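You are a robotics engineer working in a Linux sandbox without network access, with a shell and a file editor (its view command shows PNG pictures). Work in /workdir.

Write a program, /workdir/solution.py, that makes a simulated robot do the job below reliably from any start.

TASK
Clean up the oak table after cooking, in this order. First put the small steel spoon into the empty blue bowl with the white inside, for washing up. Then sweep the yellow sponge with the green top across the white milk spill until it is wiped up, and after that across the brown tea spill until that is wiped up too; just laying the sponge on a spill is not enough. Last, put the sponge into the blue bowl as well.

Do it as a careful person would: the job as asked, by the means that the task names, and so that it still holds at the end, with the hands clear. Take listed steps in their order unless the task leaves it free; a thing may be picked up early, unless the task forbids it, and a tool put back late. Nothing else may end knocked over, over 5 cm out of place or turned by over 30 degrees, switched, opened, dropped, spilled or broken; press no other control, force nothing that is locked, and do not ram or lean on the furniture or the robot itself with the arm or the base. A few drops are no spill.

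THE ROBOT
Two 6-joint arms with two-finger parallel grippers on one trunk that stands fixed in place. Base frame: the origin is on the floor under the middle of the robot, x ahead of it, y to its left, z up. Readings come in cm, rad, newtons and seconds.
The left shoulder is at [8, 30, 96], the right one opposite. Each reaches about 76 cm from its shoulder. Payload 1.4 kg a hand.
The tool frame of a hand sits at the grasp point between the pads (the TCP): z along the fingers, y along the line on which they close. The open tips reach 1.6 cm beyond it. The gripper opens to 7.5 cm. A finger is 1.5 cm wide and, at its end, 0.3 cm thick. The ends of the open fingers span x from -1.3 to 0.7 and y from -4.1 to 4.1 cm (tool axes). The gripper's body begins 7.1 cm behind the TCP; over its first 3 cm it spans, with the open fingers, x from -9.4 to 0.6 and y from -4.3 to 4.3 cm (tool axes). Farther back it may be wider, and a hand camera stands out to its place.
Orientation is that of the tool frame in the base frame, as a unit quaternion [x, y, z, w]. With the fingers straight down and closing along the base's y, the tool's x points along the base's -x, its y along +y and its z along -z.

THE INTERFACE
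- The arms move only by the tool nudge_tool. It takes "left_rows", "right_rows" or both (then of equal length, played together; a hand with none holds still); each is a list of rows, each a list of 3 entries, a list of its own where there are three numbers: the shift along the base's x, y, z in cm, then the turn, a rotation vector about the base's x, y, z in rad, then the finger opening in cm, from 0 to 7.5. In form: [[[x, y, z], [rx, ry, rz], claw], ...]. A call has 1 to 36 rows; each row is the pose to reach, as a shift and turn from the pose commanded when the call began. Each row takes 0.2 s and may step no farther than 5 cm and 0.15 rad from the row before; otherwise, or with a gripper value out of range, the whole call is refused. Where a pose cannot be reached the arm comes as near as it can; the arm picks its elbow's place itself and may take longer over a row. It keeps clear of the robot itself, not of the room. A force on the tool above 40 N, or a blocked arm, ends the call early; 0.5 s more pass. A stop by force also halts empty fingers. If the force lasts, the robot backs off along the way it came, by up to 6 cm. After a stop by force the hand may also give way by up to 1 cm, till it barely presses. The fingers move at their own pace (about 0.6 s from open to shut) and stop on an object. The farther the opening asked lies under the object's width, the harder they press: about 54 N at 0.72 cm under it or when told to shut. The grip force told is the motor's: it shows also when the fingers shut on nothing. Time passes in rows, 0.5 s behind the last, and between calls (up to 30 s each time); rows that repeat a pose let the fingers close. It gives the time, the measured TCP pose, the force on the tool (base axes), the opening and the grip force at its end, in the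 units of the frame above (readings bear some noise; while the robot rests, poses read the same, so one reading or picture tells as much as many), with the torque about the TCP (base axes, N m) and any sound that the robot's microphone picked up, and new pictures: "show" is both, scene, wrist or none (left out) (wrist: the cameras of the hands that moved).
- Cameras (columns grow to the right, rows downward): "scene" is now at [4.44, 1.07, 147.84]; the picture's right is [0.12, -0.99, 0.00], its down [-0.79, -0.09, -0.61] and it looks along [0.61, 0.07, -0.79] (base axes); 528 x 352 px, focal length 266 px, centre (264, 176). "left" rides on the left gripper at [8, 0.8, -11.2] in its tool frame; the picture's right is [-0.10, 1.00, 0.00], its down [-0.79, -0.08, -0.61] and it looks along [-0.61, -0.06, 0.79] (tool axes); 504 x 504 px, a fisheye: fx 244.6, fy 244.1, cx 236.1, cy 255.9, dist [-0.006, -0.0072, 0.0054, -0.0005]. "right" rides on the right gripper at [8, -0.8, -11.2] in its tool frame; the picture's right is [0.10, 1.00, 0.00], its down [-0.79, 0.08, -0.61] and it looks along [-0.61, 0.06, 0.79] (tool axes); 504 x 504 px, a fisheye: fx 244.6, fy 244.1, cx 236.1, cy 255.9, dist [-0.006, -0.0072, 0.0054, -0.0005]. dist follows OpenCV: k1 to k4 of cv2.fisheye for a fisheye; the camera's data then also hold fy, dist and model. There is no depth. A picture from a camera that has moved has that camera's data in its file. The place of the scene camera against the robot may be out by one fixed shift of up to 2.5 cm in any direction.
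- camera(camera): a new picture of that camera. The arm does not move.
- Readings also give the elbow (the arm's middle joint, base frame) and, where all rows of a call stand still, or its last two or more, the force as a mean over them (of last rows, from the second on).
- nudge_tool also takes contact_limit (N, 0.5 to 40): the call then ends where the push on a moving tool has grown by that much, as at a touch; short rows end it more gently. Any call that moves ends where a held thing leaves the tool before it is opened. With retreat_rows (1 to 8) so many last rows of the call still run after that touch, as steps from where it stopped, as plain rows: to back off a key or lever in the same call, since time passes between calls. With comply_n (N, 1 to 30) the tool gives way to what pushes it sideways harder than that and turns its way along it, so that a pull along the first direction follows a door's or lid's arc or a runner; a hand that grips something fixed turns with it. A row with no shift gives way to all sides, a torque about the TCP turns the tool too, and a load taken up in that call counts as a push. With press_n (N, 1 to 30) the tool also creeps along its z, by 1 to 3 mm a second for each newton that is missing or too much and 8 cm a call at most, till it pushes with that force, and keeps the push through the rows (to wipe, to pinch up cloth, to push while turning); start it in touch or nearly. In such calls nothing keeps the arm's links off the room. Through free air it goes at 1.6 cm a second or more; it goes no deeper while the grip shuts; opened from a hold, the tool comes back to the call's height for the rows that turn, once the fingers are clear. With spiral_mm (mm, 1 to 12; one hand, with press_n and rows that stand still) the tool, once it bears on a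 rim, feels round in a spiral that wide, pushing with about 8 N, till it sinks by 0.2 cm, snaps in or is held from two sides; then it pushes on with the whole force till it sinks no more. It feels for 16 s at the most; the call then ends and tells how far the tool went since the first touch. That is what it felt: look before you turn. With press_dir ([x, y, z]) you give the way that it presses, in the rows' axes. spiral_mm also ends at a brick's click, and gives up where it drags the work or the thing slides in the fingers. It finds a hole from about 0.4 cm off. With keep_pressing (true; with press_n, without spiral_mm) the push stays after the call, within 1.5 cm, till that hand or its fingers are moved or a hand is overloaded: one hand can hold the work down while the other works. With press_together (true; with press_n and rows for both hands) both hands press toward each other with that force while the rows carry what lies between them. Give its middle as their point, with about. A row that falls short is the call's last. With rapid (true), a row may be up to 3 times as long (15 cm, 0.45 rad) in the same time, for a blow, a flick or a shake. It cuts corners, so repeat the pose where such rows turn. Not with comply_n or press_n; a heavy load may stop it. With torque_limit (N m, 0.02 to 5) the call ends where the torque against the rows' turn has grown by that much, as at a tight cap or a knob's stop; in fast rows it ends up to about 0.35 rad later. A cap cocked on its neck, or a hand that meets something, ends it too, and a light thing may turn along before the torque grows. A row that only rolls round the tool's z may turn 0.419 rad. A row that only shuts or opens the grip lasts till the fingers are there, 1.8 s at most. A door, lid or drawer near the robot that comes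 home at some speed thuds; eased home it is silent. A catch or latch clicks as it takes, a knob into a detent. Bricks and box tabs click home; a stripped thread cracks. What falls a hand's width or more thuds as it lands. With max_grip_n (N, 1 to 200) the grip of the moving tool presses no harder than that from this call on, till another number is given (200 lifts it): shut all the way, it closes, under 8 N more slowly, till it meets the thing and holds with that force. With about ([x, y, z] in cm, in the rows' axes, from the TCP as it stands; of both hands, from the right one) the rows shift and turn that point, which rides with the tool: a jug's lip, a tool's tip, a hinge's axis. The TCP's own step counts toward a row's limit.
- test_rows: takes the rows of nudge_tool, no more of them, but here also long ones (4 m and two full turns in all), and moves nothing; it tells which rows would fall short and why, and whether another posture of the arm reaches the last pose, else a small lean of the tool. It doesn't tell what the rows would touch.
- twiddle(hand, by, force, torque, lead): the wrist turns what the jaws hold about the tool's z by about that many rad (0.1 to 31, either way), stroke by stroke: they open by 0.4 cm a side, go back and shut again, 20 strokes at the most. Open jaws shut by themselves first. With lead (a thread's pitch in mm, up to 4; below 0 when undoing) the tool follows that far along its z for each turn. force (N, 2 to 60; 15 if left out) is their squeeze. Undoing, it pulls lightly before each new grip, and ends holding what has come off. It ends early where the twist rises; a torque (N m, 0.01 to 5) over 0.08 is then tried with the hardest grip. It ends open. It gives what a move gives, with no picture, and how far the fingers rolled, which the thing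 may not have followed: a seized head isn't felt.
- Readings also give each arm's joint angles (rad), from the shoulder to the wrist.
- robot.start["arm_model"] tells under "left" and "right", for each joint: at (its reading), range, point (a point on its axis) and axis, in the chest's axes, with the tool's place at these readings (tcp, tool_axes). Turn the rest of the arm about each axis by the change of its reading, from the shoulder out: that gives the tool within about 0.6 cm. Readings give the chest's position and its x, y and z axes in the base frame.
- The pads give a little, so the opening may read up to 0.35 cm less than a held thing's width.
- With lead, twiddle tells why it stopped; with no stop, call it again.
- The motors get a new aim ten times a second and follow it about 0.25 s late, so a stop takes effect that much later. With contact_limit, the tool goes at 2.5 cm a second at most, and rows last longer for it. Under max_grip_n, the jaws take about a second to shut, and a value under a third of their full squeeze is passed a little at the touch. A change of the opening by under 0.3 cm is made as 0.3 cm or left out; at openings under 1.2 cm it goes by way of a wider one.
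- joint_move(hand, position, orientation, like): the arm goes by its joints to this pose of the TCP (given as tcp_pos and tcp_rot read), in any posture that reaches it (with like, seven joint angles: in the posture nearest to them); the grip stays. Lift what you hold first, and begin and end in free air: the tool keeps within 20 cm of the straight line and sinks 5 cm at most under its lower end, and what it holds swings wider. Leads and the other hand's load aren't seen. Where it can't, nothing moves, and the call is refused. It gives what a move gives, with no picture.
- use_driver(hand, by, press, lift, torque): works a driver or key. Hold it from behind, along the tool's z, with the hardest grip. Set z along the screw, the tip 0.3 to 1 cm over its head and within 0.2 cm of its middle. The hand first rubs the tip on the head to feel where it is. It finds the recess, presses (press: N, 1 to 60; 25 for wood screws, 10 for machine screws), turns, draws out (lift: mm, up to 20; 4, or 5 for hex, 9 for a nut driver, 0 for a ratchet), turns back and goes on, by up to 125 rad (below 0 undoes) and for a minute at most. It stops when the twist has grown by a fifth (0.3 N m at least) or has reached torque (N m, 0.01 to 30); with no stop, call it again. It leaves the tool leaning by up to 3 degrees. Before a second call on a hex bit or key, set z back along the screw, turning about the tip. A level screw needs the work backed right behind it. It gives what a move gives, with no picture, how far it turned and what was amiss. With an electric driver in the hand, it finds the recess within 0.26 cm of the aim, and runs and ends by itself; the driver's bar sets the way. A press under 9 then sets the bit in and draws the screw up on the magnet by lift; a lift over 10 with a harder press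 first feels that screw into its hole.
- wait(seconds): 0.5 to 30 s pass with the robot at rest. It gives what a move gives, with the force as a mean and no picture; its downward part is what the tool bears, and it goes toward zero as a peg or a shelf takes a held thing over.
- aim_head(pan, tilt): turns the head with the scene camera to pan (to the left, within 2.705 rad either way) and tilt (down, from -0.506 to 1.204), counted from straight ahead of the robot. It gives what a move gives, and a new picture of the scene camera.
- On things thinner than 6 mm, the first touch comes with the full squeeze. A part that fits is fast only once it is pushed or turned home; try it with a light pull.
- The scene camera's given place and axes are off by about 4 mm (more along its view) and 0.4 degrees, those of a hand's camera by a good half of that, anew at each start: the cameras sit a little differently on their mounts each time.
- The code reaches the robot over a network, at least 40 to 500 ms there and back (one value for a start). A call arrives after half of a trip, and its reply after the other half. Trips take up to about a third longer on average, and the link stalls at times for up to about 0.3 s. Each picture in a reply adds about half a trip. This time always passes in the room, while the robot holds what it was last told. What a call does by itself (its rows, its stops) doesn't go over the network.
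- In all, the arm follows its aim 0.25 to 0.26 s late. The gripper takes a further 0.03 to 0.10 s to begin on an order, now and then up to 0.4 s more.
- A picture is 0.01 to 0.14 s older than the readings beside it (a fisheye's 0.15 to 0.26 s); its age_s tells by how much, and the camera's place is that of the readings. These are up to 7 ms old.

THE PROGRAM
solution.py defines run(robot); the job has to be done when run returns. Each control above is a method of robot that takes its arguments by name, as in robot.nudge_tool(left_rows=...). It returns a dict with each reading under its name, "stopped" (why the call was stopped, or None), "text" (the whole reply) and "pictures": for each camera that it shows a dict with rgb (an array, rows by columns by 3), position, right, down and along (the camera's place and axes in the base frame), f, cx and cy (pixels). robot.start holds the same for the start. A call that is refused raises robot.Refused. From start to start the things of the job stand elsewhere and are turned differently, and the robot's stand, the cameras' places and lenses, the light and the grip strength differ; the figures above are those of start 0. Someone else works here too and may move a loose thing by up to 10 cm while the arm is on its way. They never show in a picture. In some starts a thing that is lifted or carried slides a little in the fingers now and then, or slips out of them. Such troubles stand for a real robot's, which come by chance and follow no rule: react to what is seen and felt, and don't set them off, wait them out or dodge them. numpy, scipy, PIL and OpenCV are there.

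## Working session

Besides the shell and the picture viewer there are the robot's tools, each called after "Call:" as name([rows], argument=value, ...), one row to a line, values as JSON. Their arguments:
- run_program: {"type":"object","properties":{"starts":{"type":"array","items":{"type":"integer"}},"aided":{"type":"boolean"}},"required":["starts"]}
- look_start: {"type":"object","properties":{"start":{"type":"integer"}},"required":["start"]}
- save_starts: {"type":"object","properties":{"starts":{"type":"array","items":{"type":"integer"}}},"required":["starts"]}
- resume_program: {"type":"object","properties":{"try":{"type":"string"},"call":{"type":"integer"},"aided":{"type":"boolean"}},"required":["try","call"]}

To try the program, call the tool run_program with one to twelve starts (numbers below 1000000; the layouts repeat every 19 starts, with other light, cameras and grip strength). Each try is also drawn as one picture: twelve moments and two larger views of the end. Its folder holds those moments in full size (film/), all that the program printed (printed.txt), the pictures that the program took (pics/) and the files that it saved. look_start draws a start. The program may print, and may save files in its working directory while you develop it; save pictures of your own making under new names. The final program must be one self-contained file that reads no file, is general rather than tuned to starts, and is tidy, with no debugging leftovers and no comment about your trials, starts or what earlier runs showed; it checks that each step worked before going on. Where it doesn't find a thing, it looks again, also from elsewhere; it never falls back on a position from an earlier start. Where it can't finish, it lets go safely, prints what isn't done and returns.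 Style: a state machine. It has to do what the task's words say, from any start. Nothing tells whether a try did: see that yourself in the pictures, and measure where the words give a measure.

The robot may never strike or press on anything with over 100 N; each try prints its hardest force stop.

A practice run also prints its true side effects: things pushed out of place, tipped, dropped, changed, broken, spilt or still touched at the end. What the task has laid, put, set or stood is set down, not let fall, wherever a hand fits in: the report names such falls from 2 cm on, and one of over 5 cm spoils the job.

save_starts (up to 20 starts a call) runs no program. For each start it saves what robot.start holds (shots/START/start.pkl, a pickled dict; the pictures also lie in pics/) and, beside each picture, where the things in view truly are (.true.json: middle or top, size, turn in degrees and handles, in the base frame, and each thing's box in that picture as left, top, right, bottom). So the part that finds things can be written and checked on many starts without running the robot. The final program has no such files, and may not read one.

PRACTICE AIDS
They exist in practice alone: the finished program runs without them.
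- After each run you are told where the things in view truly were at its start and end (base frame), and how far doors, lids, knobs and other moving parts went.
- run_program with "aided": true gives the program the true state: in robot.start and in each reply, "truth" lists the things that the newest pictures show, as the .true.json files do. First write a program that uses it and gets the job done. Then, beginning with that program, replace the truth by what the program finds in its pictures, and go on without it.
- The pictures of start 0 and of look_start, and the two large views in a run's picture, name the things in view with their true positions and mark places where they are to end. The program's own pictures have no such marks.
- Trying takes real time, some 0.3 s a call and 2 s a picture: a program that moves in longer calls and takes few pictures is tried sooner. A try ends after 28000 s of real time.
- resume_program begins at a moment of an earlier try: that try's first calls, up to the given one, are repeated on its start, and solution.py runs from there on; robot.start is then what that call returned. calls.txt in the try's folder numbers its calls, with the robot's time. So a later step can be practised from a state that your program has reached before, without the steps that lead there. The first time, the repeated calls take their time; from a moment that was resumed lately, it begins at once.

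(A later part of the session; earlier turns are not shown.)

View /tmp/a.png

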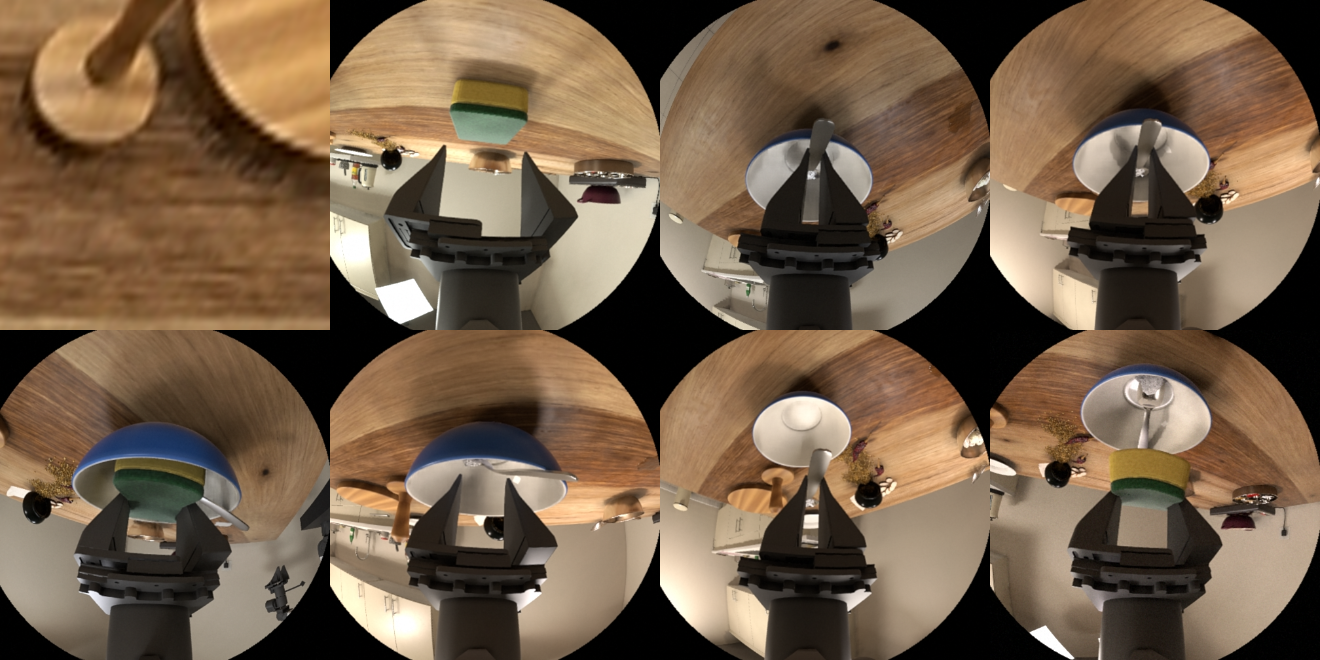

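```bash
cd /workdir/dev; ls; cat p0_head.py p1_vision.py
```

```text
build.sh
common.py
devwrap.py
ds.py
ev.py
exp1.py
exp2.py
exp3.py
exp4.py
exp5.py
explib.py
kin.py
lib.py
mont.py
p0_head.py
p1_vision.py
p2_arm.py
p3_plan.py
p4_job.py
sp.py
sub.py
t1.py
t10.py
t11.py
t2.py
t3.py
t4.py
t5.py
t6.py
t7.py
t8.py
t9.py
th.py
tp.py
tv.py
"""Clean up the table: spoon into the bowl, wipe up the milk, then the tea, sponge into the bowl.

A state machine. SURVEY looks at the table with both hands parked and picks the next open step;
the other states each do one move of that step, check it, and lead back to SURVEY.
Lengths are in cm and angles in rad, in the base frame. A hand pose is (x, y, z, heading, lean):
the fingers close level, across the heading, and lean from straight down toward the heading.
"""
from collections import Counter
from contextlib import suppress
from dataclasses import dataclass, replace
from enum import Enum, auto

import cv2
import numpy as np
from scipy.ndimage import map_coordinates
from scipy.optimize import least_squares
from scipy.spatial import ConvexHull
from scipy.spatial.transform import Rotation

STEPS = {"spoon": "put the spoon into the bowl", "milk": "wipe up the milk",
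         "tea": "wipe up the tea", "sponge": "put the sponge into the bowl"}
SPILLS = ("milk", "tea")
HEAD_POSES = ((0.0, 0.95), (0.0, 0.8), (0.35, 0.9), (-0.35, 0.9), (0.0, 1.15))

TABLE = 85.0                            # nominal height of the top; touch and sight refine it
ZONE = ((20.0, 80.0), (-58.0, 50.0))    # x and y range that the hands can work in
BOWL_RADIUS, BOWL_HEIGHT = 7.4, 6.8
SPONGE_LENGTH, SPONGE_WIDTH, SPONGE_HEIGHT = 9.0, 6.0, 3.2
SPONGE_PAD = 0.7                        # thickness of the green top
SPOON_LENGTH = 14.0
OAK = (0.26, 0.33)                      # log of red over green, and of green over blue
OPEN = 7.5                              # widest opening of the fingers
TIPS = 1.6                              # height of the TCP when the finger tips touch the table
CRUISE, CARRY = 15.0, 2.5               # heights over the table: of an empty hand, of what is carried
MAX_LEAN = 0.79                         # beyond this the hand's camera comes too near the table
STROKE, LANE = 9, 1.6                   # a wipe goes this far to each side of a spill, in lanes this far apart
WIPE_FORCE = 3
CAMERA_BALLS = np.array([[4, 0, -11, 2], [8, 0, -11.2, 2.8]])
UP = np.array([0.0, 0.0, 1.0])


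class Setback(Exception):
    """A move did not work out: make the hands safe and look again."""


class Stuck(Exception):
    """The job cannot be carried on."""


@dataclass
class Thing:
    """Where something lies: its middle on the table top, and the way its length points.

    A spoon's yaw points to the end of its handle. A sponge on its side has its green face to the right.
    """
    at: np.ndarray
    yaw: float = 0.0
    on_side: bool = False
    in_bowl: bool = False


# ---------------------------------------------------------------- geometry

def wrap(angle):
    return (angle + np.pi) % (2 * np.pi) - np.pi


def bearing(angle):
    """Level unit vectors at these angles from the base's x."""
    angle = np.asarray(angle, float)
    return np.stack([np.cos(angle), np.sin(angle), np.zeros_like(angle)], -1)


def azimuth(vector):
    return np.arctan2(vector[..., 1], vector[..., 0])


def apart(a, b):
    """Level distance."""
    return np.linalg.norm((a - b)[..., :2], axis=-1)


def on_table(x, y):
    return np.array([x, y, TABLE])


def ring(radius, count):
    return radius * bearing(np.arange(count) * 2 * np.pi / count)


def laid_out(points, at, yaw):
    """Points of a thing's own frame, for the thing at these places and yaws: shape (..., points, 3)."""
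    along, across = bearing(yaw)[..., None, :], bearing(yaw + np.pi / 2)[..., None, :]
    return at[..., None, :] + points[:, :1] * along + points[:, 1:2] * across + points[:, 2:] * UP


def rounded_box(length, width, heights, corner):
    """Points whose hull is an upright box with rounded corners."""
    angles = (np.arange(4)[:, None] + np.linspace(0, 1, 5)).ravel() * np.pi / 2
    signs = np.repeat([[1, 1, 0], [-1, 1, 0], [-1, -1, 0], [1, -1, 0]], 5, axis=0)
    outline = signs * [length / 2 - corner, width / 2 - corner, 0] + corner * bearing(angles)
    return np.vstack([outline + height * UP for height in heights])


# ---------------------------------------------------------------- pictures

class View:
    """One picture with its camera. A hand camera's view also has the hand's place and axes."""

    def __init__(self, picture, tcp=None, tool=None):
        self.rgb = picture["rgb"].astype(np.float32)
        self.position = np.array(picture["position"], float)
        self.axes = np.array([picture["right"], picture["down"], picture["along"]], float)
        self.focal = np.array([picture["f"], picture.get("fy", picture["f"])])
        self.centre = np.array([picture["cx"], picture["cy"]]) - 0.5
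        self.tcp, self.tool = tcp, tool
        self.angles = np.linspace(0, 1.35, 400)
        if picture.get("model") == "fisheye":
            self.radii = self.angles * np.polyval([*picture["dist"][::-1], 1], self.angles ** 2)
        else:
            self.radii = np.tan(self.angles)
        rows, columns = np.indices(self.rgb.shape[:2])
        self.rays = self.rays_at(np.stack([columns, rows], -1))
        self.clear = np.ones(rows.shape, bool) if tcp is None else self.past_the_hand()
        self.balance()

    def balance(self):
        """Take out the colour cast, with the table's oak as the known colour."""
        colours, spots = Colours(self.rgb), self.hit(self.rays, TABLE)
        oak = self.clear & (colours.bright > 4) & (apart(spots, on_table(55, 0)) < 25)
        oak &= (np.abs(colours.red - OAK[0]) < 0.2) & (np.abs(colours.yellow - OAK[1]) < 0.2)
        if oak.sum() > 2000:
            cast = np.median(colours.red[oak]) - OAK[0], 0, OAK[1] - np.median(colours.yellow[oak])
            self.rgb *= np.exp(-np.array(cast, np.float32))

    def project(self, points):
        local = (points - self.position) @ self.axes.T
        off_axis = np.linalg.norm(local[..., :2], axis=-1) + 1e-9
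        radius = np.interp(np.arctan2(off_axis, local[..., 2]), self.angles, self.radii)
        return self.centre + self.focal * local[..., :2] * (radius / off_axis)[..., None]

    def rays_at(self, pixels):
        offset = (pixels - self.centre) / self.focal
        radius = np.linalg.norm(offset, axis=-1, keepdims=True) + 1e-9
        angle = np.interp(radius, self.radii, self.angles)
        return np.concatenate([offset / radius * np.sin(angle), np.cos(angle)], -1) @ self.axes

    def hit(self, rays, height):
        """Where rays meet the level plane at this height."""
        return self.position + rays * (height - self.position[2]) / np.minimum(rays[..., 2:], -0.02)

    def past_the_hand(self):
        """The pixels inside the lens's circle that the open fingers and the gripper leave free."""
        rays, eye = self.rays @ self.tool, (self.position - self.tcp) @ self.tool
        level = eye + rays * (1.8 - eye[2]) / np.maximum(rays[..., 2:], 0.02)
        between = (np.abs(level[..., 1]) < 3.2) & (level[..., 0] > -9)
        return ((level[..., 0] > 1.0) | between) & (self.rays @ self.axes[2] > np.cos(1.02))


class Colours:
    """Colour maps that shade changes little: log ratios of the channels."""

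    def __init__(self, rgb):
        logs = np.log(np.maximum(rgb, 0) + 5)
        self.red = logs[..., 0] - logs[..., 1]
        self.yellow = logs[..., 1] - logs[..., 2]
        self.white = logs.min(-1)
        self.bright = logs.max(-1)
        self.tint = np.abs(self.red - 0.05) + np.abs(self.yellow - 0.1)


class TopView(Colours):
    """A picture redrawn from straight above, true to scale at one height."""

    def __init__(self, view, height, zone=ZONE, step=0.25):
        self.corner, self.step = np.array([zone[0][0], zone[1][0]]), step
        x, y = np.meshgrid(np.arange(*zone[0], step), np.arange(*zone[1], step), indexing="ij")
        self.points = np.stack([x, y, np.full_like(x, TABLE)], -1)
        u, v = np.moveaxis(view.project(self.points + (height - TABLE) * UP).astype(np.float32), -1, 0)
        self.seen = cv2.remap(view.clear.astype(np.uint8), u, v, cv2.INTER_NEAREST) > 0
        rgb = cv2.remap(cv2.GaussianBlur(view.rgb, (0, 0), 0.7), u, v, cv2.INTER_LINEAR)
        if not self.seen.any():
            raise Setback("the camera does not see the place")
        rgb[~self.seen] = np.median(rgb[self.seen], axis=0)
        super().__init__(rgb)

    def sample(self, values, points, order=0):
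        """The map's values at these points; beyond its border, masks are false and the rest goes on unchanged."""
        cells = np.moveaxis((points[..., :2] - self.corner) / self.step, -1, 0)
        return map_coordinates(values, cells, order=order, mode="constant" if values.dtype == bool else "nearest")

    def smooth(self, values, sigma):
        return cv2.GaussianBlur(values.astype(np.float32), (0, 0), sigma / self.step)

    def wood(self):
        """Cells with the colour of the table top."""
        warm = self.seen & (self.tint > 0.3) & (self.red > 0.15)
        like = self.seen & (self.tint > 0.17)
        for values, spread in ((self.red, 0.22), (self.yellow, 0.3), (self.bright, 0.7)):
            like &= np.abs(values - np.median(values[warm] if warm.any() else values)) < spread
        return like


def around(at, half):
    return (at[0] - half, at[0] + half), (at[1] - half, at[1] + half)


@dataclass
class Fit:
    """A thing fitted to a picture, with the hand's true tilt and rise against its readings."""
    thing: Thing
    tilt: np.ndarray
    rise: float
    misfit: float


def fit_outlines(view, outlines, guess):
    """Fit convex shapes to the rays of their outlines: pairs of (rays, points of the shape)."""
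    pivot = view.position if view.tcp is None else view.tcp
    loose = np.array([30, 30, 3] + ([0.005, 0.005, 1.0] if view.tcp is None else [0.06, 0.06, 0.6]))
    start = np.array([guess.at[0], guess.at[1], guess.yaw, 0, 0, 0])
    ahead = outlines[0][0].mean(0)
    frame = Rotation.align_vectors([UP], [ahead])[0]

    def flat(rays):
        rays = frame.apply(rays)
        return view.focal[0] * rays[:, :2] / np.maximum(rays[:, 2:], 1e-3)

    def gaps(p):
        turn = Rotation.from_rotvec([p[3], p[4], 0])
        eye = pivot + turn.apply(view.position - pivot) + p[5] * UP
        found = []
        for pixels, shape in seen:
            rays = turn.inv().apply(laid_out(shape, on_table(p[0], p[1]), p[2]) - eye)
            sides = ConvexHull(flat(rays), qhull_options="QJ").equations
            found.append((pixels @ sides[:, :2].T + sides[:, 2]).max(1))
        return np.concatenate(found)

    def residuals(p, scale):
        gap = gaps(p)
        robust = np.sign(gap) * scale * np.sqrt(np.log1p((gap / scale) ** 2))
        return np.concatenate([robust * np.sqrt(20 / len(gap)), (p - start) / loose])

    seen = [(flat(rays), shape) for rays, shape in outlines]
    best = start
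    for scale in (20.0, 2.0):
        best = least_squares(residuals, best, args=(scale,), x_scale=[1, 1, 0.1, 0.05, 0.05, 0.5],
                             method="lm", max_nfev=300).x
    return Fit(replace(guess, at=on_table(best[0], best[1]), yaw=best[2]),
               np.array([best[3], best[4], 0]), best[5], np.percentile(np.abs(gaps(best)), 70))


def outline_rays(view, mask):
    """Rays through the border of a mask's largest part, except where something hides it."""
    double = cv2.resize(mask.astype(np.float32), None, fx=3, fy=3, interpolation=cv2.INTER_LINEAR)
    contours, _ = cv2.findContours((double > 0.5).astype(np.uint8), cv2.RETR_EXTERNAL, cv2.CHAIN_APPROX_NONE)
    pixels = (max(contours, key=len)[:, 0] - 1) / 3
    free = cv2.erode(view.clear.astype(np.uint8), np.ones((7, 7), np.uint8), borderValue=0)
    columns, rows = np.clip(pixels, 0, None).astype(int).T
    pixels = pixels[free[rows, columns] > 0]
    return view.rays_at(pixels[::max(1, len(pixels) // 120)])


def find_sponge(view, bowl=None):
    """The yellow and green blob of a sponge's size, fitted lying flat or on its side."""
    rgb = cv2.GaussianBlur(view.rgb, (0, 0), 0.7)
    colours = Colours(rgb)
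    spots = view.hit(view.rays, TABLE + SPONGE_HEIGHT)
    area = ((spots - view.position) ** 2).sum(-1) / view.focal.prod()
    inside = view.clear & (colours.bright > 2.9)
    for axis, (low, high) in enumerate(ZONE):
        inside &= (spots[..., axis] > low - 10) & (spots[..., axis] < high)
    green = inside & (colours.red < -0.06) & (colours.yellow - colours.red > 0.25)
    both = green | inside & (colours.yellow - colours.red > 0.4)
    both = cv2.morphologyEx(both.astype(np.uint8), cv2.MORPH_OPEN, np.ones((3, 3), np.uint8))
    count, labels = cv2.connectedComponents(both)
    sizes, greens = (np.bincount(labels.ravel(), (area * m).ravel(), count) for m in (both, green))
    greens[(sizes < 14) | (sizes > 130)] = 0
    if greens.max() < 0.6:
        return None
    whole = labels == greens.argmax()
    green &= whole
    if bowl is not None and apart(view.hit(view.rays[whole].mean(0), TABLE + BOWL_HEIGHT), bowl.at) < 5.5:
        return Fit(Thing(bowl.at, in_bowl=True), np.zeros(3), 0.0, 0.0)

    def guess(mask):
        (x, y), (a, b), angle = cv2.minAreaRect(spots[mask][:, :2].astype(np.float32))
        return Thing(on_table(x, y), np.radians(angle) + (np.pi / 2 if b > a else 0))

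    outline = outline_rays(view, whole)
    if len(outline) < 20:
        return None
    flat = (outline, rounded_box(SPONGE_LENGTH, SPONGE_WIDTH, (0, SPONGE_HEIGHT), 0.6))
    fits = []
    if green.sum() > 0.3 * whole.sum():
        pad = rounded_box(SPONGE_LENGTH, SPONGE_WIDTH, (SPONGE_HEIGHT - SPONGE_PAD, SPONGE_HEIGHT), 0.6)
        fits.append(fit_outlines(view, [flat, (outline_rays(view, green), pad)], guess(green)))
    if not fits or fits[0].misfit > 2.0:
        upright = (outline, flat[1][:, [0, 2, 1]] + [0, -SPONGE_HEIGHT / 2, SPONGE_WIDTH / 2])
        for turn in np.arange(4) * np.pi / 4:
            first = replace(guess(whole), yaw=guess(whole).yaw + turn)
            fits.append(fit_outlines(view, [flat], first))
            fits.append(fit_outlines(view, [upright], replace(first, on_side=True)))
    best = min(fits, key=lambda fit: fit.misfit)
    if best.thing.on_side:
        to_green = view.rays[green].mean(0) - view.rays[whole].mean(0)
        best.thing.yaw += np.pi * (to_green @ bearing(best.thing.yaw + np.pi / 2) > 0)
    return best if best.misfit < 4.0 else None


def find_bowl(view, zone=ZONE):
    """The white disc of the rim's size with some blue at its border."""
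    top = TopView(view, TABLE + BOWL_HEIGHT, zone)
    top.seen[:] = True
    white = top.smooth(top.white - 2 * np.minimum(top.tint, 0.4), 0.25)
    spokes = ring(1.0, 48)
    centres = top.points[::2, ::2].reshape(-1, 1, 3)
    inner, outer = (top.sample(white, centres + (BOWL_RADIUS + d) * spokes) for d in (-0.9, 0.9))
    scores = np.clip(inner - outer, 0, 0.6).mean(1) / 0.6
    centre = centres[scores.argmax(), 0]
    if scores.max() < 0.4:
        return None
    border = centre + np.vstack([ring(radius, 90) for radius in np.arange(6.5, 11, 0.25)])
    if view.tcp is None and (top.sample(top.red + top.yellow, border) < 0.03).sum() < 5:
        return None
    radii = np.arange(-1.4, 1.4, 0.05) + BOWL_RADIUS
    points = centre + BOWL_HEIGHT * UP + radii[:, None, None] * spokes
    pixels = view.project(points)[..., ::-1]
    whiteness = Colours(cv2.GaussianBlur(view.rgb, (0, 0), 0.8))
    profile = map_coordinates(np.exp(whiteness.white), np.moveaxis(pixels, -1, 0), order=1, mode="nearest")
    steps = profile[:-4] - profile[4:]
    edge = points[steps.argmax(0) + 2, np.arange(len(spokes))]
    beyond = profile[np.minimum(steps.argmax(0) + 8, len(radii) - 1), np.arange(len(spokes))]
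    rays = (edge - view.position)[profile.max(0) > 1.4 * beyond]
    if len(rays) < 16:
        return None
    rays /= np.linalg.norm(rays, axis=1, keepdims=True)
    DBG('bowl score', scores.max())
    return fit_outlines(view, [(rays, ring(BOWL_RADIUS, 72) + BOWL_HEIGHT * UP)], Thing(centre))


def find_spoon(view, zone=ZONE, bowl=None):
    """The grey streak with a wide head that has wood on both sides."""
    top = TopView(view, TABLE + 0.7, zone, 0.2)
    tint, wood = top.smooth(np.minimum(top.tint, 0.9), 0.15), top.smooth(top.wood(), 0.3) > 0.4
    tint[top.smooth(top.white, 0.3) < np.median(top.white) - 0.5] = 0.5
    if bowl is not None:
        tint[apart(view.hit(top.points - view.position, TABLE + BOWL_HEIGHT), bowl.at) < BOWL_RADIUS + 0.5] = 0.5
    stations = np.linspace(0.5 - SPOON_LENGTH / 2, SPOON_LENGTH / 2 - 0.5, 14)
    head = (stations > -6.2) & (stations < -3)
    body, flank = np.where(head, 0.9, 0.1), np.where(stations < -2, 2.7, 1.5)
    probes = np.stack([np.stack([stations, side, 0 * side], -1)
                       for side in (-flank, -body, 0 * body, body, flank)]).reshape(-1, 3)

    def best_of(centres, yaws, order):
        scores = []
        for yaw in yaws:
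            points = laid_out(probes, centres, yaw).reshape(len(centres), 5, -1, 3)
            values = top.sample(tint, points, order)
            contrast = np.minimum(values[:, 0], values[:, 4]) - values[:, 1:4].mean(1)
            free = top.sample(wood, points[:, ::4]).mean(2).min(1)
            scores.append(np.tanh(contrast / 0.25).mean(1) * np.minimum(free / 0.6, 1) ** 2)
        turn, place = np.unravel_index(np.argmax(scores), np.shape(scores))
        return Thing(centres[place], yaws[turn]), scores[turn][place]

    greyer = top.smooth(tint, 1.2) - tint > 0.04
    centres = top.points[::2, ::2][greyer[::2, ::2]]
    if not len(centres):
        return None
    spoon, _ = best_of(centres, np.radians(np.arange(0, 360, 5)), 0)
    nudges = np.stack(np.meshgrid(np.arange(-12, 13) * 0.1, np.arange(-5, 6) * 0.1, [0.0]), -1).reshape(-1, 3)
    spoon, score = best_of(laid_out(nudges, spoon.at, spoon.yaw), spoon.yaw + np.radians(np.arange(-5, 6)), 1)
    DBG('spoon score', score)
    if score < 0.55:
        return None
    rough = Fit(spoon, np.zeros(3), 0.0, 0.0)
    return rough if view.tcp is None else outline_spoon(view, spoon) or rough


def outline_spoon(view, spoon):
    """Refine a close view of the spoon by its outline, if that stands free on the wood."""
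    offsets = view.hit(view.rays, TABLE + 0.7) - spoon.at
    along, across = offsets @ bearing(spoon.yaw), np.abs(offsets @ bearing(spoon.yaw + np.pi / 2))
    near = view.clear & (np.abs(along) < 11.5) & (across < 3)
    tint = Colours(cv2.GaussianBlur(view.rgb, (0, 0), 0.8)).tint
    grey = near & (tint < 0.6 * np.median(tint[near]))
    count, labels = cv2.connectedComponents(grey.astype(np.uint8))
    on_axis = np.bincount(labels[grey & (np.abs(along) < 6) & (across < 0.5)], minlength=count)
    steel = on_axis[labels] > 15
    if not steel.any() or (cv2.dilate(steel.astype(np.uint8), None) > near).any():
        return None
    hull = cv2.fillConvexPoly(np.zeros(steel.shape, np.uint8), cv2.convexHull(cv2.findNonZero(steel.astype(np.uint8))), 1)
    shape = np.vstack([ring(1.0, 24) * [2.1, 1.6, 0] + [-4.9, 0, 1.1], ring(1.0, 12) * [1.4, 1.0, 0] + [-4.9, 0, 0.3],
                       ring(0.6, 12) + [6.4, 0, 0.6]])
    fit = fit_outlines(view, [(outline_rays(view, hull), shape)], spoon)
    return fit if fit.misfit < 2.0 and np.linalg.norm(fit.tilt) < 0.15 else None


def shows_spoon(view, bowl):
    """Whether dark steel breaks the even white inside the bowl."""
    top = TopView(view, TABLE + BOWL_HEIGHT, around(bowl.at, 10))
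    darker = cv2.morphologyEx(top.white, cv2.MORPH_BLACKHAT, cv2.getStructuringElement(cv2.MORPH_ELLIPSE, (15, 15)))
    area = (darker[apart(top.points, bowl.at) < BOWL_RADIUS - 0.9] > 0.25).sum() * top.step ** 2
    DBG('dark area', area)
    return area > 3.5


def find_front_edge(top):
    """The table's near edge, x = a + b y: the longest line with the bright top beyond it."""
    y = np.arange(-40.0, 40.0)
    lines = np.stack(np.meshgrid(np.arange(ZONE[0][0] + 1, 55, 0.25), np.arange(-0.3, 0.3, 0.01)), -1).reshape(-1, 2)
    points = np.stack(np.broadcast_arrays(lines[:, :1] + lines[:, 1:] * y, y), -1)
    step = top.sample(top.bright, points + [0.6, 0]) - top.sample(top.bright, points - [0.6, 0])
    return lines[np.clip(step, 0, 0.7).mean(1).argmax()]


@dataclass
class Spill:
    """A puddle: its middle, the table cells that it covers, and how much they differ from the wood."""
    name: str
    at: np.ndarray
    cells: np.ndarray
    depth: float = 1.0

    def remains(self, top):
        """How strongly its worst patch still shows, as a share of what it did at first."""
        tone = top.smooth(cv2.medianBlur(-top.red if self.name == "milk" else top.yellow, 3), 0.5)
        wood = np.median(top.sample(tone, self.at + ring(5.0, 36)))
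        return (np.percentile(top.sample(tone, self.cells), 95) - wood) / self.depth


def find_spill(top, name, taken):
    """The smooth patch with the tone of milk or tea that has plain wood all around it, away from taken places."""
    speck = np.ones((5, 5), np.uint8)
    bright = cv2.morphologyEx(top.bright, cv2.MORPH_OPEN, speck)
    red, yellow = (cv2.morphologyEx(values, cv2.MORPH_CLOSE, speck) for values in (top.red, top.yellow))
    border, disc = ring(4.8, 24), np.vstack([ring(0.7, 4), ring(1.4, 8), ring(2.0, 12)])

    def against_wood(centres, offsets):
        return [top.sample(tone, centres + offsets) - np.median(top.sample(tone, centres + border), -1, keepdims=True)
                for tone in (red, yellow, bright)]

    def likeness(centres, offsets):
        redder, yellower, brighter = against_wood(centres, offsets)
        if name == "milk":
            return np.clip(np.minimum(-(redder + yellower) / 0.2 - 1, brighter / 0.1 + 1.5), 0, 1)
        return np.exp(-((redder - 0.07) / 0.065) ** 2 - ((yellower - 0.19) / 0.12) ** 2 - ((brighter + 0.23) / 0.17) ** 2)

    centres = top.points[::2, ::2].reshape(-1, 1, 3)
    usable = top.sample(top.wood(), centres + border).mean(1) > 0.6
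    for place, radius in taken:
        usable &= apart(centres[:, 0], place) > radius
    centres = centres[usable]
    if not len(centres):
        return None
    redder, yellower, brighter = against_wood(centres, border)
    plain = (np.abs(redder) + np.abs(yellower) < 0.15) & (np.abs(brighter) < 0.2)
    scores = likeness(centres, disc).mean(1) * plain.mean(1)
    centre = centres[scores.argmax(), 0]
    DBG(name + ' score', scores.max(), np.where(apart(centres[:, 0], centre) > 5, scores, 0).max())
    if scores.max() < 0.35:
        return None
    offsets = top.points[apart(top.points, centre) < 4.2] - centre
    cells = centre + offsets[likeness(centre, offsets) > 0.4]
    spill = Spill(name, cells.mean(0), cells)
    return replace(spill, depth=spill.remains(top))
```

```bash
cd /workdir/dev; cat p2_arm.py p3_plan.py
```

```text
# ---------------------------------------------------------------- arms

def hand_poses(at, heading, lean):
    at, heading, lean = np.broadcast_arrays(at, np.asarray(heading)[..., None], np.asarray(lean)[..., None])
    return np.concatenate([at, heading[..., :1], lean[..., :1]], -1)


def raised(poses, height):
    return poses + np.multiply.outer(height, [0, 0, 1, 0, 0])


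def tool_axes(poses):
    """The tool's axes, as columns."""
    ahead, across = bearing(poses[..., 3]), bearing(poses[..., 3] + np.pi / 2)
    cos, sin = np.cos(poses[..., 4:]), np.sin(poses[..., 4:])
    return np.stack([-cos * ahead - sin * UP, across, sin * ahead - cos * UP], -1)


def hand_balls(opening):
    """Balls (x, y, z, radius) in the tool frame that stand for the fingers, the gripper and its camera."""
    half = np.array([[0, opening / 2, 1, 0.6], [-0.7, opening / 2, -3, 1.2], [-1, 3, -8, 1.5], [-8, 3, -8.5, 1.5]])
    return np.vstack([half, half * [1, -1, 1, 1], CAMERA_BALLS])


def gaps_to(obstacle, poses, balls):
    """How far each ball is beside and above an obstacle: an upright cylinder (middle, radius, height)."""
    middle, radius, height = obstacle
    centres = poses[..., None, :3] + balls[:, :3] @ np.swapaxes(tool_axes(poses), -1, -2)
    return apart(centres, middle) - radius - balls[:, 3], centres[..., 2] - TABLE - height - balls[:, 3]


class Link:
    """The robot, with its latest readings."""

    def __init__(self, robot):
        self.robot, self.readings = robot, dict(robot.start)

    def call(self, control, **arguments):
        try:
            reply = getattr(self.robot, control)(**arguments)
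        except self.robot.Refused as refusal:
            raise Setback(f"{control} was refused: {refusal}") from refusal
        self.readings.update(reply)
        return reply


class Arm:
    """One arm: what it can reach, and its moves. All moves aim from the measured pose, since the joints are soft."""

    UPPER, FORE, WRIST, TCP = 26.4, 25.2, 7.37, np.array([4.3, 0, 16.7])

    def __init__(self, link, side):
        self.link, self.side = link, side
        sign = 1 if side == "left" else -1
        self.base = np.array([6.0, 30.0 * sign, 96.0])
        self.rest = np.array([28.0, 45.0 * sign, TABLE + 18, 0.5 * sign, 0.3])
        self.opening = OPEN
        self.hold = None

    def reading(self, name):
        return np.array(self.link.readings[f"{self.side}_{name}"], float)

    @property
    def axes(self):
        return Rotation.from_quat(self.reading("tcp_rot")).as_matrix()

    @property
    def pose(self):
        heading = azimuth(self.axes[:, 1]) - np.pi / 2
        fingers = self.axes[:, 2]
        return hand_poses(self.reading("tcp_pos"), heading, np.arctan2(fingers @ bearing(heading), -fingers[2]))

    def slack(self, poses):
        """How far poses are from the arm's limits: below 0 out of reach, from 1 on comfortable."""
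        axes = tool_axes(poses)
        wrist = poses[..., :3] - axes @ self.TCP - self.base
        out = bearing(azimuth(wrist))
        drop = np.arctan2(axes[..., 2, 2], (axes[..., 2] * out).sum(-1))
        far, high = apart(wrist, 0) - 2 - self.WRIST * np.cos(drop), wrist[..., 2] - self.WRIST * np.sin(drop)
        span = np.hypot(far, high)
        bend = np.arccos(np.clip((span ** 2 - self.UPPER ** 2 - self.FORE ** 2) / (2 * self.UPPER * self.FORE), -1, 1))
        fore = np.arctan2(high, far) - np.arctan2(self.UPPER * np.sin(bend), self.FORE + self.UPPER * np.cos(bend))
        hinge = np.cos(drop)[..., None] * UP - np.sin(drop)[..., None] * out
        roll = np.arctan2((hinge * axes[..., 1]).sum(-1), -(hinge * axes[..., 0]).sum(-1))
        return np.min([(self.UPPER + self.FORE - 0.5 - span) / 4, (span - 15) / 4,
                       (1.5 - np.abs(fore - drop - 0.24)) / 0.3, (2.0 - np.abs(roll)) / 0.3], axis=0)

    def ease(self, poses, obstacles, balls):
        """The slack, or the room to the obstacles where that is tighter; 1 at most."""
        ease = np.minimum(self.slack(poses), 1)
        for obstacle in obstacles:
            ease = np.minimum(ease, np.maximum(*gaps_to(obstacle, poses, balls)).min(-1) / 2.5)
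        return ease

    def within_reach(self, poses):
        """The poses, drawn toward the shoulder as far as is needed."""
        inward = hand_poses(bearing(azimuth(self.base - poses[..., :3])), 0.0, 0.0)
        drawn = poses + np.multiply.outer(np.arange(0, 20, 0.25), inward)
        first = (self.slack(drawn) >= 0).argmax(0)
        return poses + 0.25 * first[..., None] * inward

    def route(self, goal, obstacles, height):
        """Poses up, round the shoulder at this height or as much higher as the obstacles ask, and down."""
        def polar(pose):
            offset = pose[:3] - self.base
            return np.array([apart(offset, 0), azimuth(offset), wrap(pose[3] - azimuth(offset)), pose[4]])

        start = self.pose
        radius, angle, turn, lean = np.linspace(polar(start), polar(goal), 80).T
        level = self.base * [1, 1, 0] + radius[:, None] * bearing(angle) + height * UP
        path = hand_poses(level, angle + turn, lean)
        balls = hand_balls(self.opening) if self.hold is None else self.hold.balls()
        for _ in range(2):
            path = self.within_reach(path)
            lift = np.zeros(len(path))
            for obstacle in obstacles:
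                beside, above = gaps_to(obstacle, path, balls)
                lift = np.maximum(lift, np.where(beside < 2.5, 2.0 - above, 0).max(-1))
            path = raised(path, (lift - 1.5 * apart(path[:, None], path)).max(1))
        path[:, 2] = np.maximum(path[:, 2], np.maximum(start[2] - apart(path, start), goal[2] - apart(path, goal)))
        path = np.vstack([start, path, goal])
        path[:, 3] = np.unwrap(path[:, 3])
        return self.within_reach(np.vstack([np.linspace(*path[:2], 10), path[2:-2], np.linspace(*path[-2:], 10)]))

    def play(self, rows, **options):
        """Run rows, and make sure that nothing stopped them and that what was held still is."""
        reply = self.link.call("nudge_tool", **{f"{self.side}_rows": rows}, **options)
        if self.hold is not None and not self.hold.is_firm():
            name, self.hold = self.hold.name, None
            raise Setback(f"the {name} slipped out of the {self.side} hand")
        if reply["stopped"]:
            raise Setback(f"the {self.side} hand was stopped: {reply['stopped']}")

    def follow(self, path, step, rest=1):
        """Go along poses at this many cm a row."""
        path = np.vstack([self.pose, path])
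        path[:, 3] = np.unwrap(path[:, 3])
        steps = np.diff(path, axis=0)
        rows = np.maximum(np.linalg.norm(steps[:, :3], axis=1) / step, np.linalg.norm(steps[:, 3:], axis=1) / 0.1)
        rows = np.concatenate([[0], np.cumsum(rows + 1e-6)])
        marks = np.r_[np.linspace(0, rows[-1], int(rows[-1]) + 2)[1:], [rows[-1]] * rest]
        poses = np.stack([np.interp(marks, rows, column) for column in path.T], -1)
        for part in np.array_split(poses, 1 + len(poses) // 34):
            shifts = part[:, :3] - self.reading("tcp_pos")
            turns = Rotation.from_matrix(tool_axes(part) @ self.axes.T).as_rotvec()
            lead = [[(shifts[0] / 2).tolist(), (turns[0] / 2).tolist(), self.opening]]
            lead *= bool(np.linalg.norm(shifts[0]) > 4.5 or np.linalg.norm(turns[0]) > 0.14)
            self.play(lead + [[shift.tolist(), turn.tolist(), self.opening] for shift, turn in zip(shifts, turns)])

    def travel(self, goal, obstacles=()):
        """Go to a pose: low and slowly with a load, above all that stands on the table without."""
        if self.hold is None:
            self.follow(self.route(goal, obstacles, TABLE + CRUISE), 3.5)
        else:
            self.follow(self.route(goal, obstacles, TABLE + self.hold.height + CARRY), 2.5)
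        self.settle(goal, 1.2)

    def settle(self, goal, tolerance, weights=(1, 1, 1), tries=3):
        """Aim again until the error, weighted along the heading, across it and upward, is small."""
        goal = self.within_reach(goal)
        for _ in range(tries):
            error = Rotation.from_rotvec(-goal[3] * UP).apply(self.pose[:3] - goal[:3])
            if np.linalg.norm(error * weights) < tolerance:
                return
            self.follow(goal, 2.0)

    def descend(self, goal, tolerance):
        """Go down in short steps, keeping to the line above the goal, above all across the heading."""
        height = self.pose[2] - goal[2]
        for above in np.linspace(height, 0, 2 + int(max(height, 0) / 2))[1:]:
            self.follow(self.within_reach(raised(goal, above)), 1.0, rest=0)
            self.settle(raised(goal, above), tolerance, (0.4, 1, 0.3), tries=2)

    def lift(self, height):
        """Rise straight up; the first centimetre of the command only takes the load off the joints."""
        goal = self.pose[2] + height
        for extra in (0.7, 0.2, 0.2, 0.2):
            left = goal - self.pose[2]
            if left < min(0.8, height / 3):
                return
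            self.play([[[0, 0, rise], [0, 0, 0], self.opening]
                       for rise in np.linspace(0, left + extra, 3 + int(left / 1.5))[1:].tolist()])

    def stay(self, rows):
        return [[[0, 0, 0], [0, 0, 0], self.opening]] * rows

    def touch_down(self, force):
        self.play(self.stay(8), press_n=force, press_dir=[0, 0, -1])

    def set_fingers(self, opening):
        self.opening = opening
        self.link.call("nudge_tool", **{f"{self.side}_rows": self.stay(5)})

    def look(self):
        picture = self.link.call("camera", camera=self.side)["pictures"][self.side]
        return View(picture, self.reading("tcp_pos"), self.axes)


@dataclass
class Hold:
    """A way to hold the spoon or the sponge: from above and behind, across its width."""
    name: str
    arm: Arm
    turn: float         # from the thing's yaw to the hand's heading
    lean: float
    on_side: bool = False

    @property
    def ahead(self):
        """How far the thing's middle lies ahead of the TCP."""
        return -2.3 * np.cos(self.turn) if self.name == "spoon" else 3.2 * self.lean ** 2

    @property
    def height(self):
        """How far its underside lies below the TCP."""
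        return TIPS if self.name == "spoon" else TIPS + 0.6

    @property
    def spread(self):
        """The opening that takes it in and lets it go."""
        return 4.5 if self.name == "spoon" else OPEN

    @property
    def squeeze(self):
        """The opening that is asked for to hold it."""
        return 0.0 if self.name == "spoon" else 2.0 if self.on_side else 4.2

    def is_firm(self):
        return self.arm.reading("opening") > 0.3 and self.arm.reading("finger_force") > 1.5

    def poses(self, at, yaw, dip=0.0):
        """Hand poses that have the middle of its underside at these places, its yaw end dipped by this angle."""
        heading, dip = np.asarray(yaw + self.turn), dip * np.cos(self.turn)
        forward, up = bearing(heading), UP
        forward, up = np.cos(dip) * forward - np.sin(dip) * up, np.sin(dip) * forward + np.cos(dip) * up
        return hand_poses(at - self.ahead * forward + self.height * up, heading, self.lean - dip)

    def balls(self):
        """The hand's balls, with those of the held thing."""
        half = SPOON_LENGTH / 2 - 1 if self.name == "spoon" else SPONGE_LENGTH / 2 - 1
        sides = (0.0,) if self.name == "spoon" else (-2.0, 2.0)
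        points = np.array([[x, y, 1.0] for x in np.linspace(-half, half, 5) for y in sides])
        pose = self.poses(np.zeros(3), 0.0)
        load = (points - pose[:3]) @ tool_axes(pose)
        return np.vstack([hand_balls(self.squeeze + 1), np.c_[load, np.full(len(load), 1.2)]])


# ---------------------------------------------------------------- what is known, and plans

class Table:
    """What is known of the table. The scene camera's sights are corrected by how the hand cameras' differ."""

    def __init__(self):
        self.sighted = {}           # things by name, as the last survey saw them
        self.close = {}             # things that a hand camera has seen since
        self.spills = {}
        self.offsets = []
        self.top = self.edge = None

    @property
    def drift(self):
        return np.median(self.offsets, axis=0) if self.offsets else np.zeros(3)

    def place(self, name):
        if name in self.close:
            return self.close[name]
        return replace(self.sighted[name], at=self.sighted[name].at + self.drift)

    def calibrate(self, name):
        offset = self.close[name].at - self.sighted[name].at
        if apart(offset, self.drift) < 5:
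            self.offsets.append(offset)

    def lies_out(self, name):
        return name in self.sighted and not self.sighted[name].in_bowl

    def obstacles(self, *left_out):
        """Upright cylinders (middle, radius, height) for the things that a hand must not meet."""
        found = []
        if "bowl" in self.sighted and "bowl" not in left_out:
            bowl = self.place("bowl").at
            found.append((bowl, BOWL_RADIUS, BOWL_HEIGHT))
            if "spoon" in self.sighted and not self.lies_out("spoon"):
                found.append((bowl + BOWL_RADIUS * bearing(self.sighted["spoon"].yaw), 2.0, BOWL_HEIGHT + 2))
        if self.lies_out("sponge") and "sponge" not in left_out:
            sponge = self.place("sponge")
            height = SPONGE_WIDTH if sponge.on_side else SPONGE_HEIGHT
            found += [(sponge.at + end * bearing(sponge.yaw), 3.4, height) for end in (-2, 2)]
        return found

    def free_spots(self, name):
        """Places between the hands with room for the thing: bare, dry wood, well in from the edge."""
        radius = (SPOON_LENGTH if name == "spoon" else SPONGE_LENGTH) / 2 + 2
        bare = self.top.wood() | (apart(self.top.points, self.sighted[name].at) < radius)
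        spots = self.top.points[::8, ::8].reshape(-1, 3)
        probes = np.vstack([ring(radius * share, 16) for share in (0.3, 0.65, 1.0)])
        free = self.top.sample(bare, spots[:, None] + probes).mean(1) > 0.9
        free &= spots[:, 0] > self.edge[0] + self.edge[1] * spots[:, 1] + radius + 1
        free &= (np.abs(spots[:, 1]) < 27) & (spots[:, 0] < 60)
        for spill in self.spills.values():
            free &= apart(spots, spill.at) > radius + 4.5
        return spots[free] + self.drift


@dataclass
class Plan:
    """The hand poses that do a step with some hold, and how easy they are to reach."""
    ease: float
    poses: np.ndarray


class Planner:
    """Chooses hands, holds and poses. Ease is 1 for what is comfortable, and below 0 for what cannot be done."""

    YAWS = np.radians(np.arange(0, 360, 10))

    def __init__(self, arms, table):
        self.arms, self.table = arms, table

    def holds(self, name):
        return [Hold(name, arm, turn, lean, self.table.place(name).on_side)
                for arm in self.arms for turn in (0.0, np.pi) for lean in np.linspace(0, MAX_LEAN, 10)]

    def grasp_ease(self, hold, at, yaw):
        poses = hold.poses(at, yaw)
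        ease = hold.arm.ease(poses, self.table.obstacles(hold.name), hand_balls(hold.spread))
        return np.minimum(ease, hold.arm.slack(raised(poses, 4)) + 0.2)

    def use(self, hold, step):
        return self.wipe(hold, step) if step in SPILLS else self.stow(hold)

    def stow(self, hold):
        """The pose to let go at. The spoon goes in head down, its handle over the rim; the sponge along it."""
        arm, bowl, plans = hold.arm, self.table.place("bowl").at, []
        if hold.name == "spoon":
            ways = [(hold.poses(bowl + out * bearing(self.YAWS) + height * UP, self.YAWS, -slope), cost)
                    for out, height, slope, cost in ((1.8, 5.6, 0.26, 0.0), (0.8, 5.9, 0.1, 0.6))]
        else:
            skew = np.sin(self.YAWS - self.table.sighted["spoon"].yaw) ** 2
            ways = [(hold.poses(bowl + 3.9 * UP, self.YAWS), 0.4 * skew)]
        for poses, cost in ways:
            ease = np.min([arm.ease(poses, self.table.obstacles(hold.name), CAMERA_BALLS),
                           arm.slack(raised(poses, 3)) + 0.3, (poses[:, 4] + 0.2) / 0.15], axis=0) * (1 - cost)
            best = (ease - 0.05 * np.abs(wrap(poses[:, 3] - azimuth(bowl - arm.base)))).argmax()
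            plans.append(Plan(ease[best], poses[best]))
        return max(plans, key=lambda plan: plan.ease)

    def wipe(self, hold, name):
        """The two ends of a sideways stroke across the spill, as long as there is room for."""
        arm, table = hold.arm, self.table
        obstacles = table.obstacles("sponge")
        if name == "milk" and "tea" in table.spills:
            obstacles.append((table.spills["tea"].at + table.drift, 3.5, 1.0))
        marks = np.arange(-STROKE, STROKE + 1)
        spots = table.spills[name].at + table.drift + marks[:, None, None] * bearing(self.YAWS + np.pi / 2)
        poses = hold.poses(spots, self.YAWS)
        room = np.ones(poses.shape[:2])
        for lane in (-LANE, LANE):
            shifted = hold.poses(spots + lane * bearing(self.YAWS), self.YAWS)
            for obstacle in obstacles:
                room = np.minimum(room, np.maximum(*gaps_to(obstacle, shifted, hold.balls())).min(-1) / 2.5)
        slack = arm.slack(poses) + 0.2
        usable = (room > 0.4) & (slack > 0) | (np.abs(marks) <= 2)[:, None]
        before, after = (np.cumprod(half, 0).sum(0) - 1 for half in (usable[STROKE::-1], usable[STROKE:]))
        ease = np.minimum(room + 0.3, slack)[STROKE - 2:STROKE + 3].min(0).clip(None, 1)
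        ease *= np.sqrt(np.minimum(before, 7) * np.minimum(after, 7)) / 7
        best = (ease + 0.01 * (before + after) + 0.02 * slack[STROKE].clip(None, 3)).argmax()
        return Plan(ease[best], poses[[STROKE - before[best], STROKE + after[best]], best])

    @staticmethod
    def merit(hold, grasp, use):
        return np.minimum(grasp, use) + 0.25 * (grasp + use) - 0.15 * abs(hold.lean - 0.4)

    def choose(self, name, step):
        """The best hold on the thing, and whether it serves the step or only to lay the thing better."""
        thing = self.table.place(name)
        rated = [(hold, self.grasp_ease(hold, thing.at, thing.yaw), self.use(hold, step).ease)
                 for hold in self.holds(name)]
        best_use = max(use for _, _, use in rated)
        if best_use <= 0:
            raise Stuck(f"there is no way to {STEPS[step]} within the arms' reach")
        serving = [(hold, grasp, use) for hold, grasp, use in rated if grasp > 0.1 and use >= 0.45 * best_use]
        if serving:
            return max(serving, key=lambda option: self.merit(*option))[0], True
        hold, grasp, _ = max(rated, key=lambda option: self.merit(option[0], option[1], 1.0))
        if grasp < -0.1:
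            raise Stuck(f"neither hand can get at the {name}")
        return hold, False

    def rest(self, hold, step):
        """Where to lay the held thing down so that it can be taken up well for this step."""
        spots, yaws = self.table.free_spots(hold.name)[:, None], self.YAWS[::2]
        if not len(spots):
            raise Setback(f"there is no free place for the {hold.name}")
        later = np.full((len(spots), len(yaws)), -1.0)
        for other in self.holds(hold.name):
            use = self.use(other, step).ease
            if use > 0:
                later = np.maximum(later, self.merit(other, self.grasp_ease(other, spots, yaws), use))
        poses, now = hold.poses(spots, yaws), self.grasp_ease(hold, spots, yaws)
        start = hold.arm.pose
        scores = later + 0.6 * now - 10 * (now < 0.2) - 0.01 * apart(poses, start)
        scores -= 0.05 * np.abs(wrap(poses[..., 3] - start[3]))
        return poses[np.unravel_index(scores.argmax(), scores.shape)]
```

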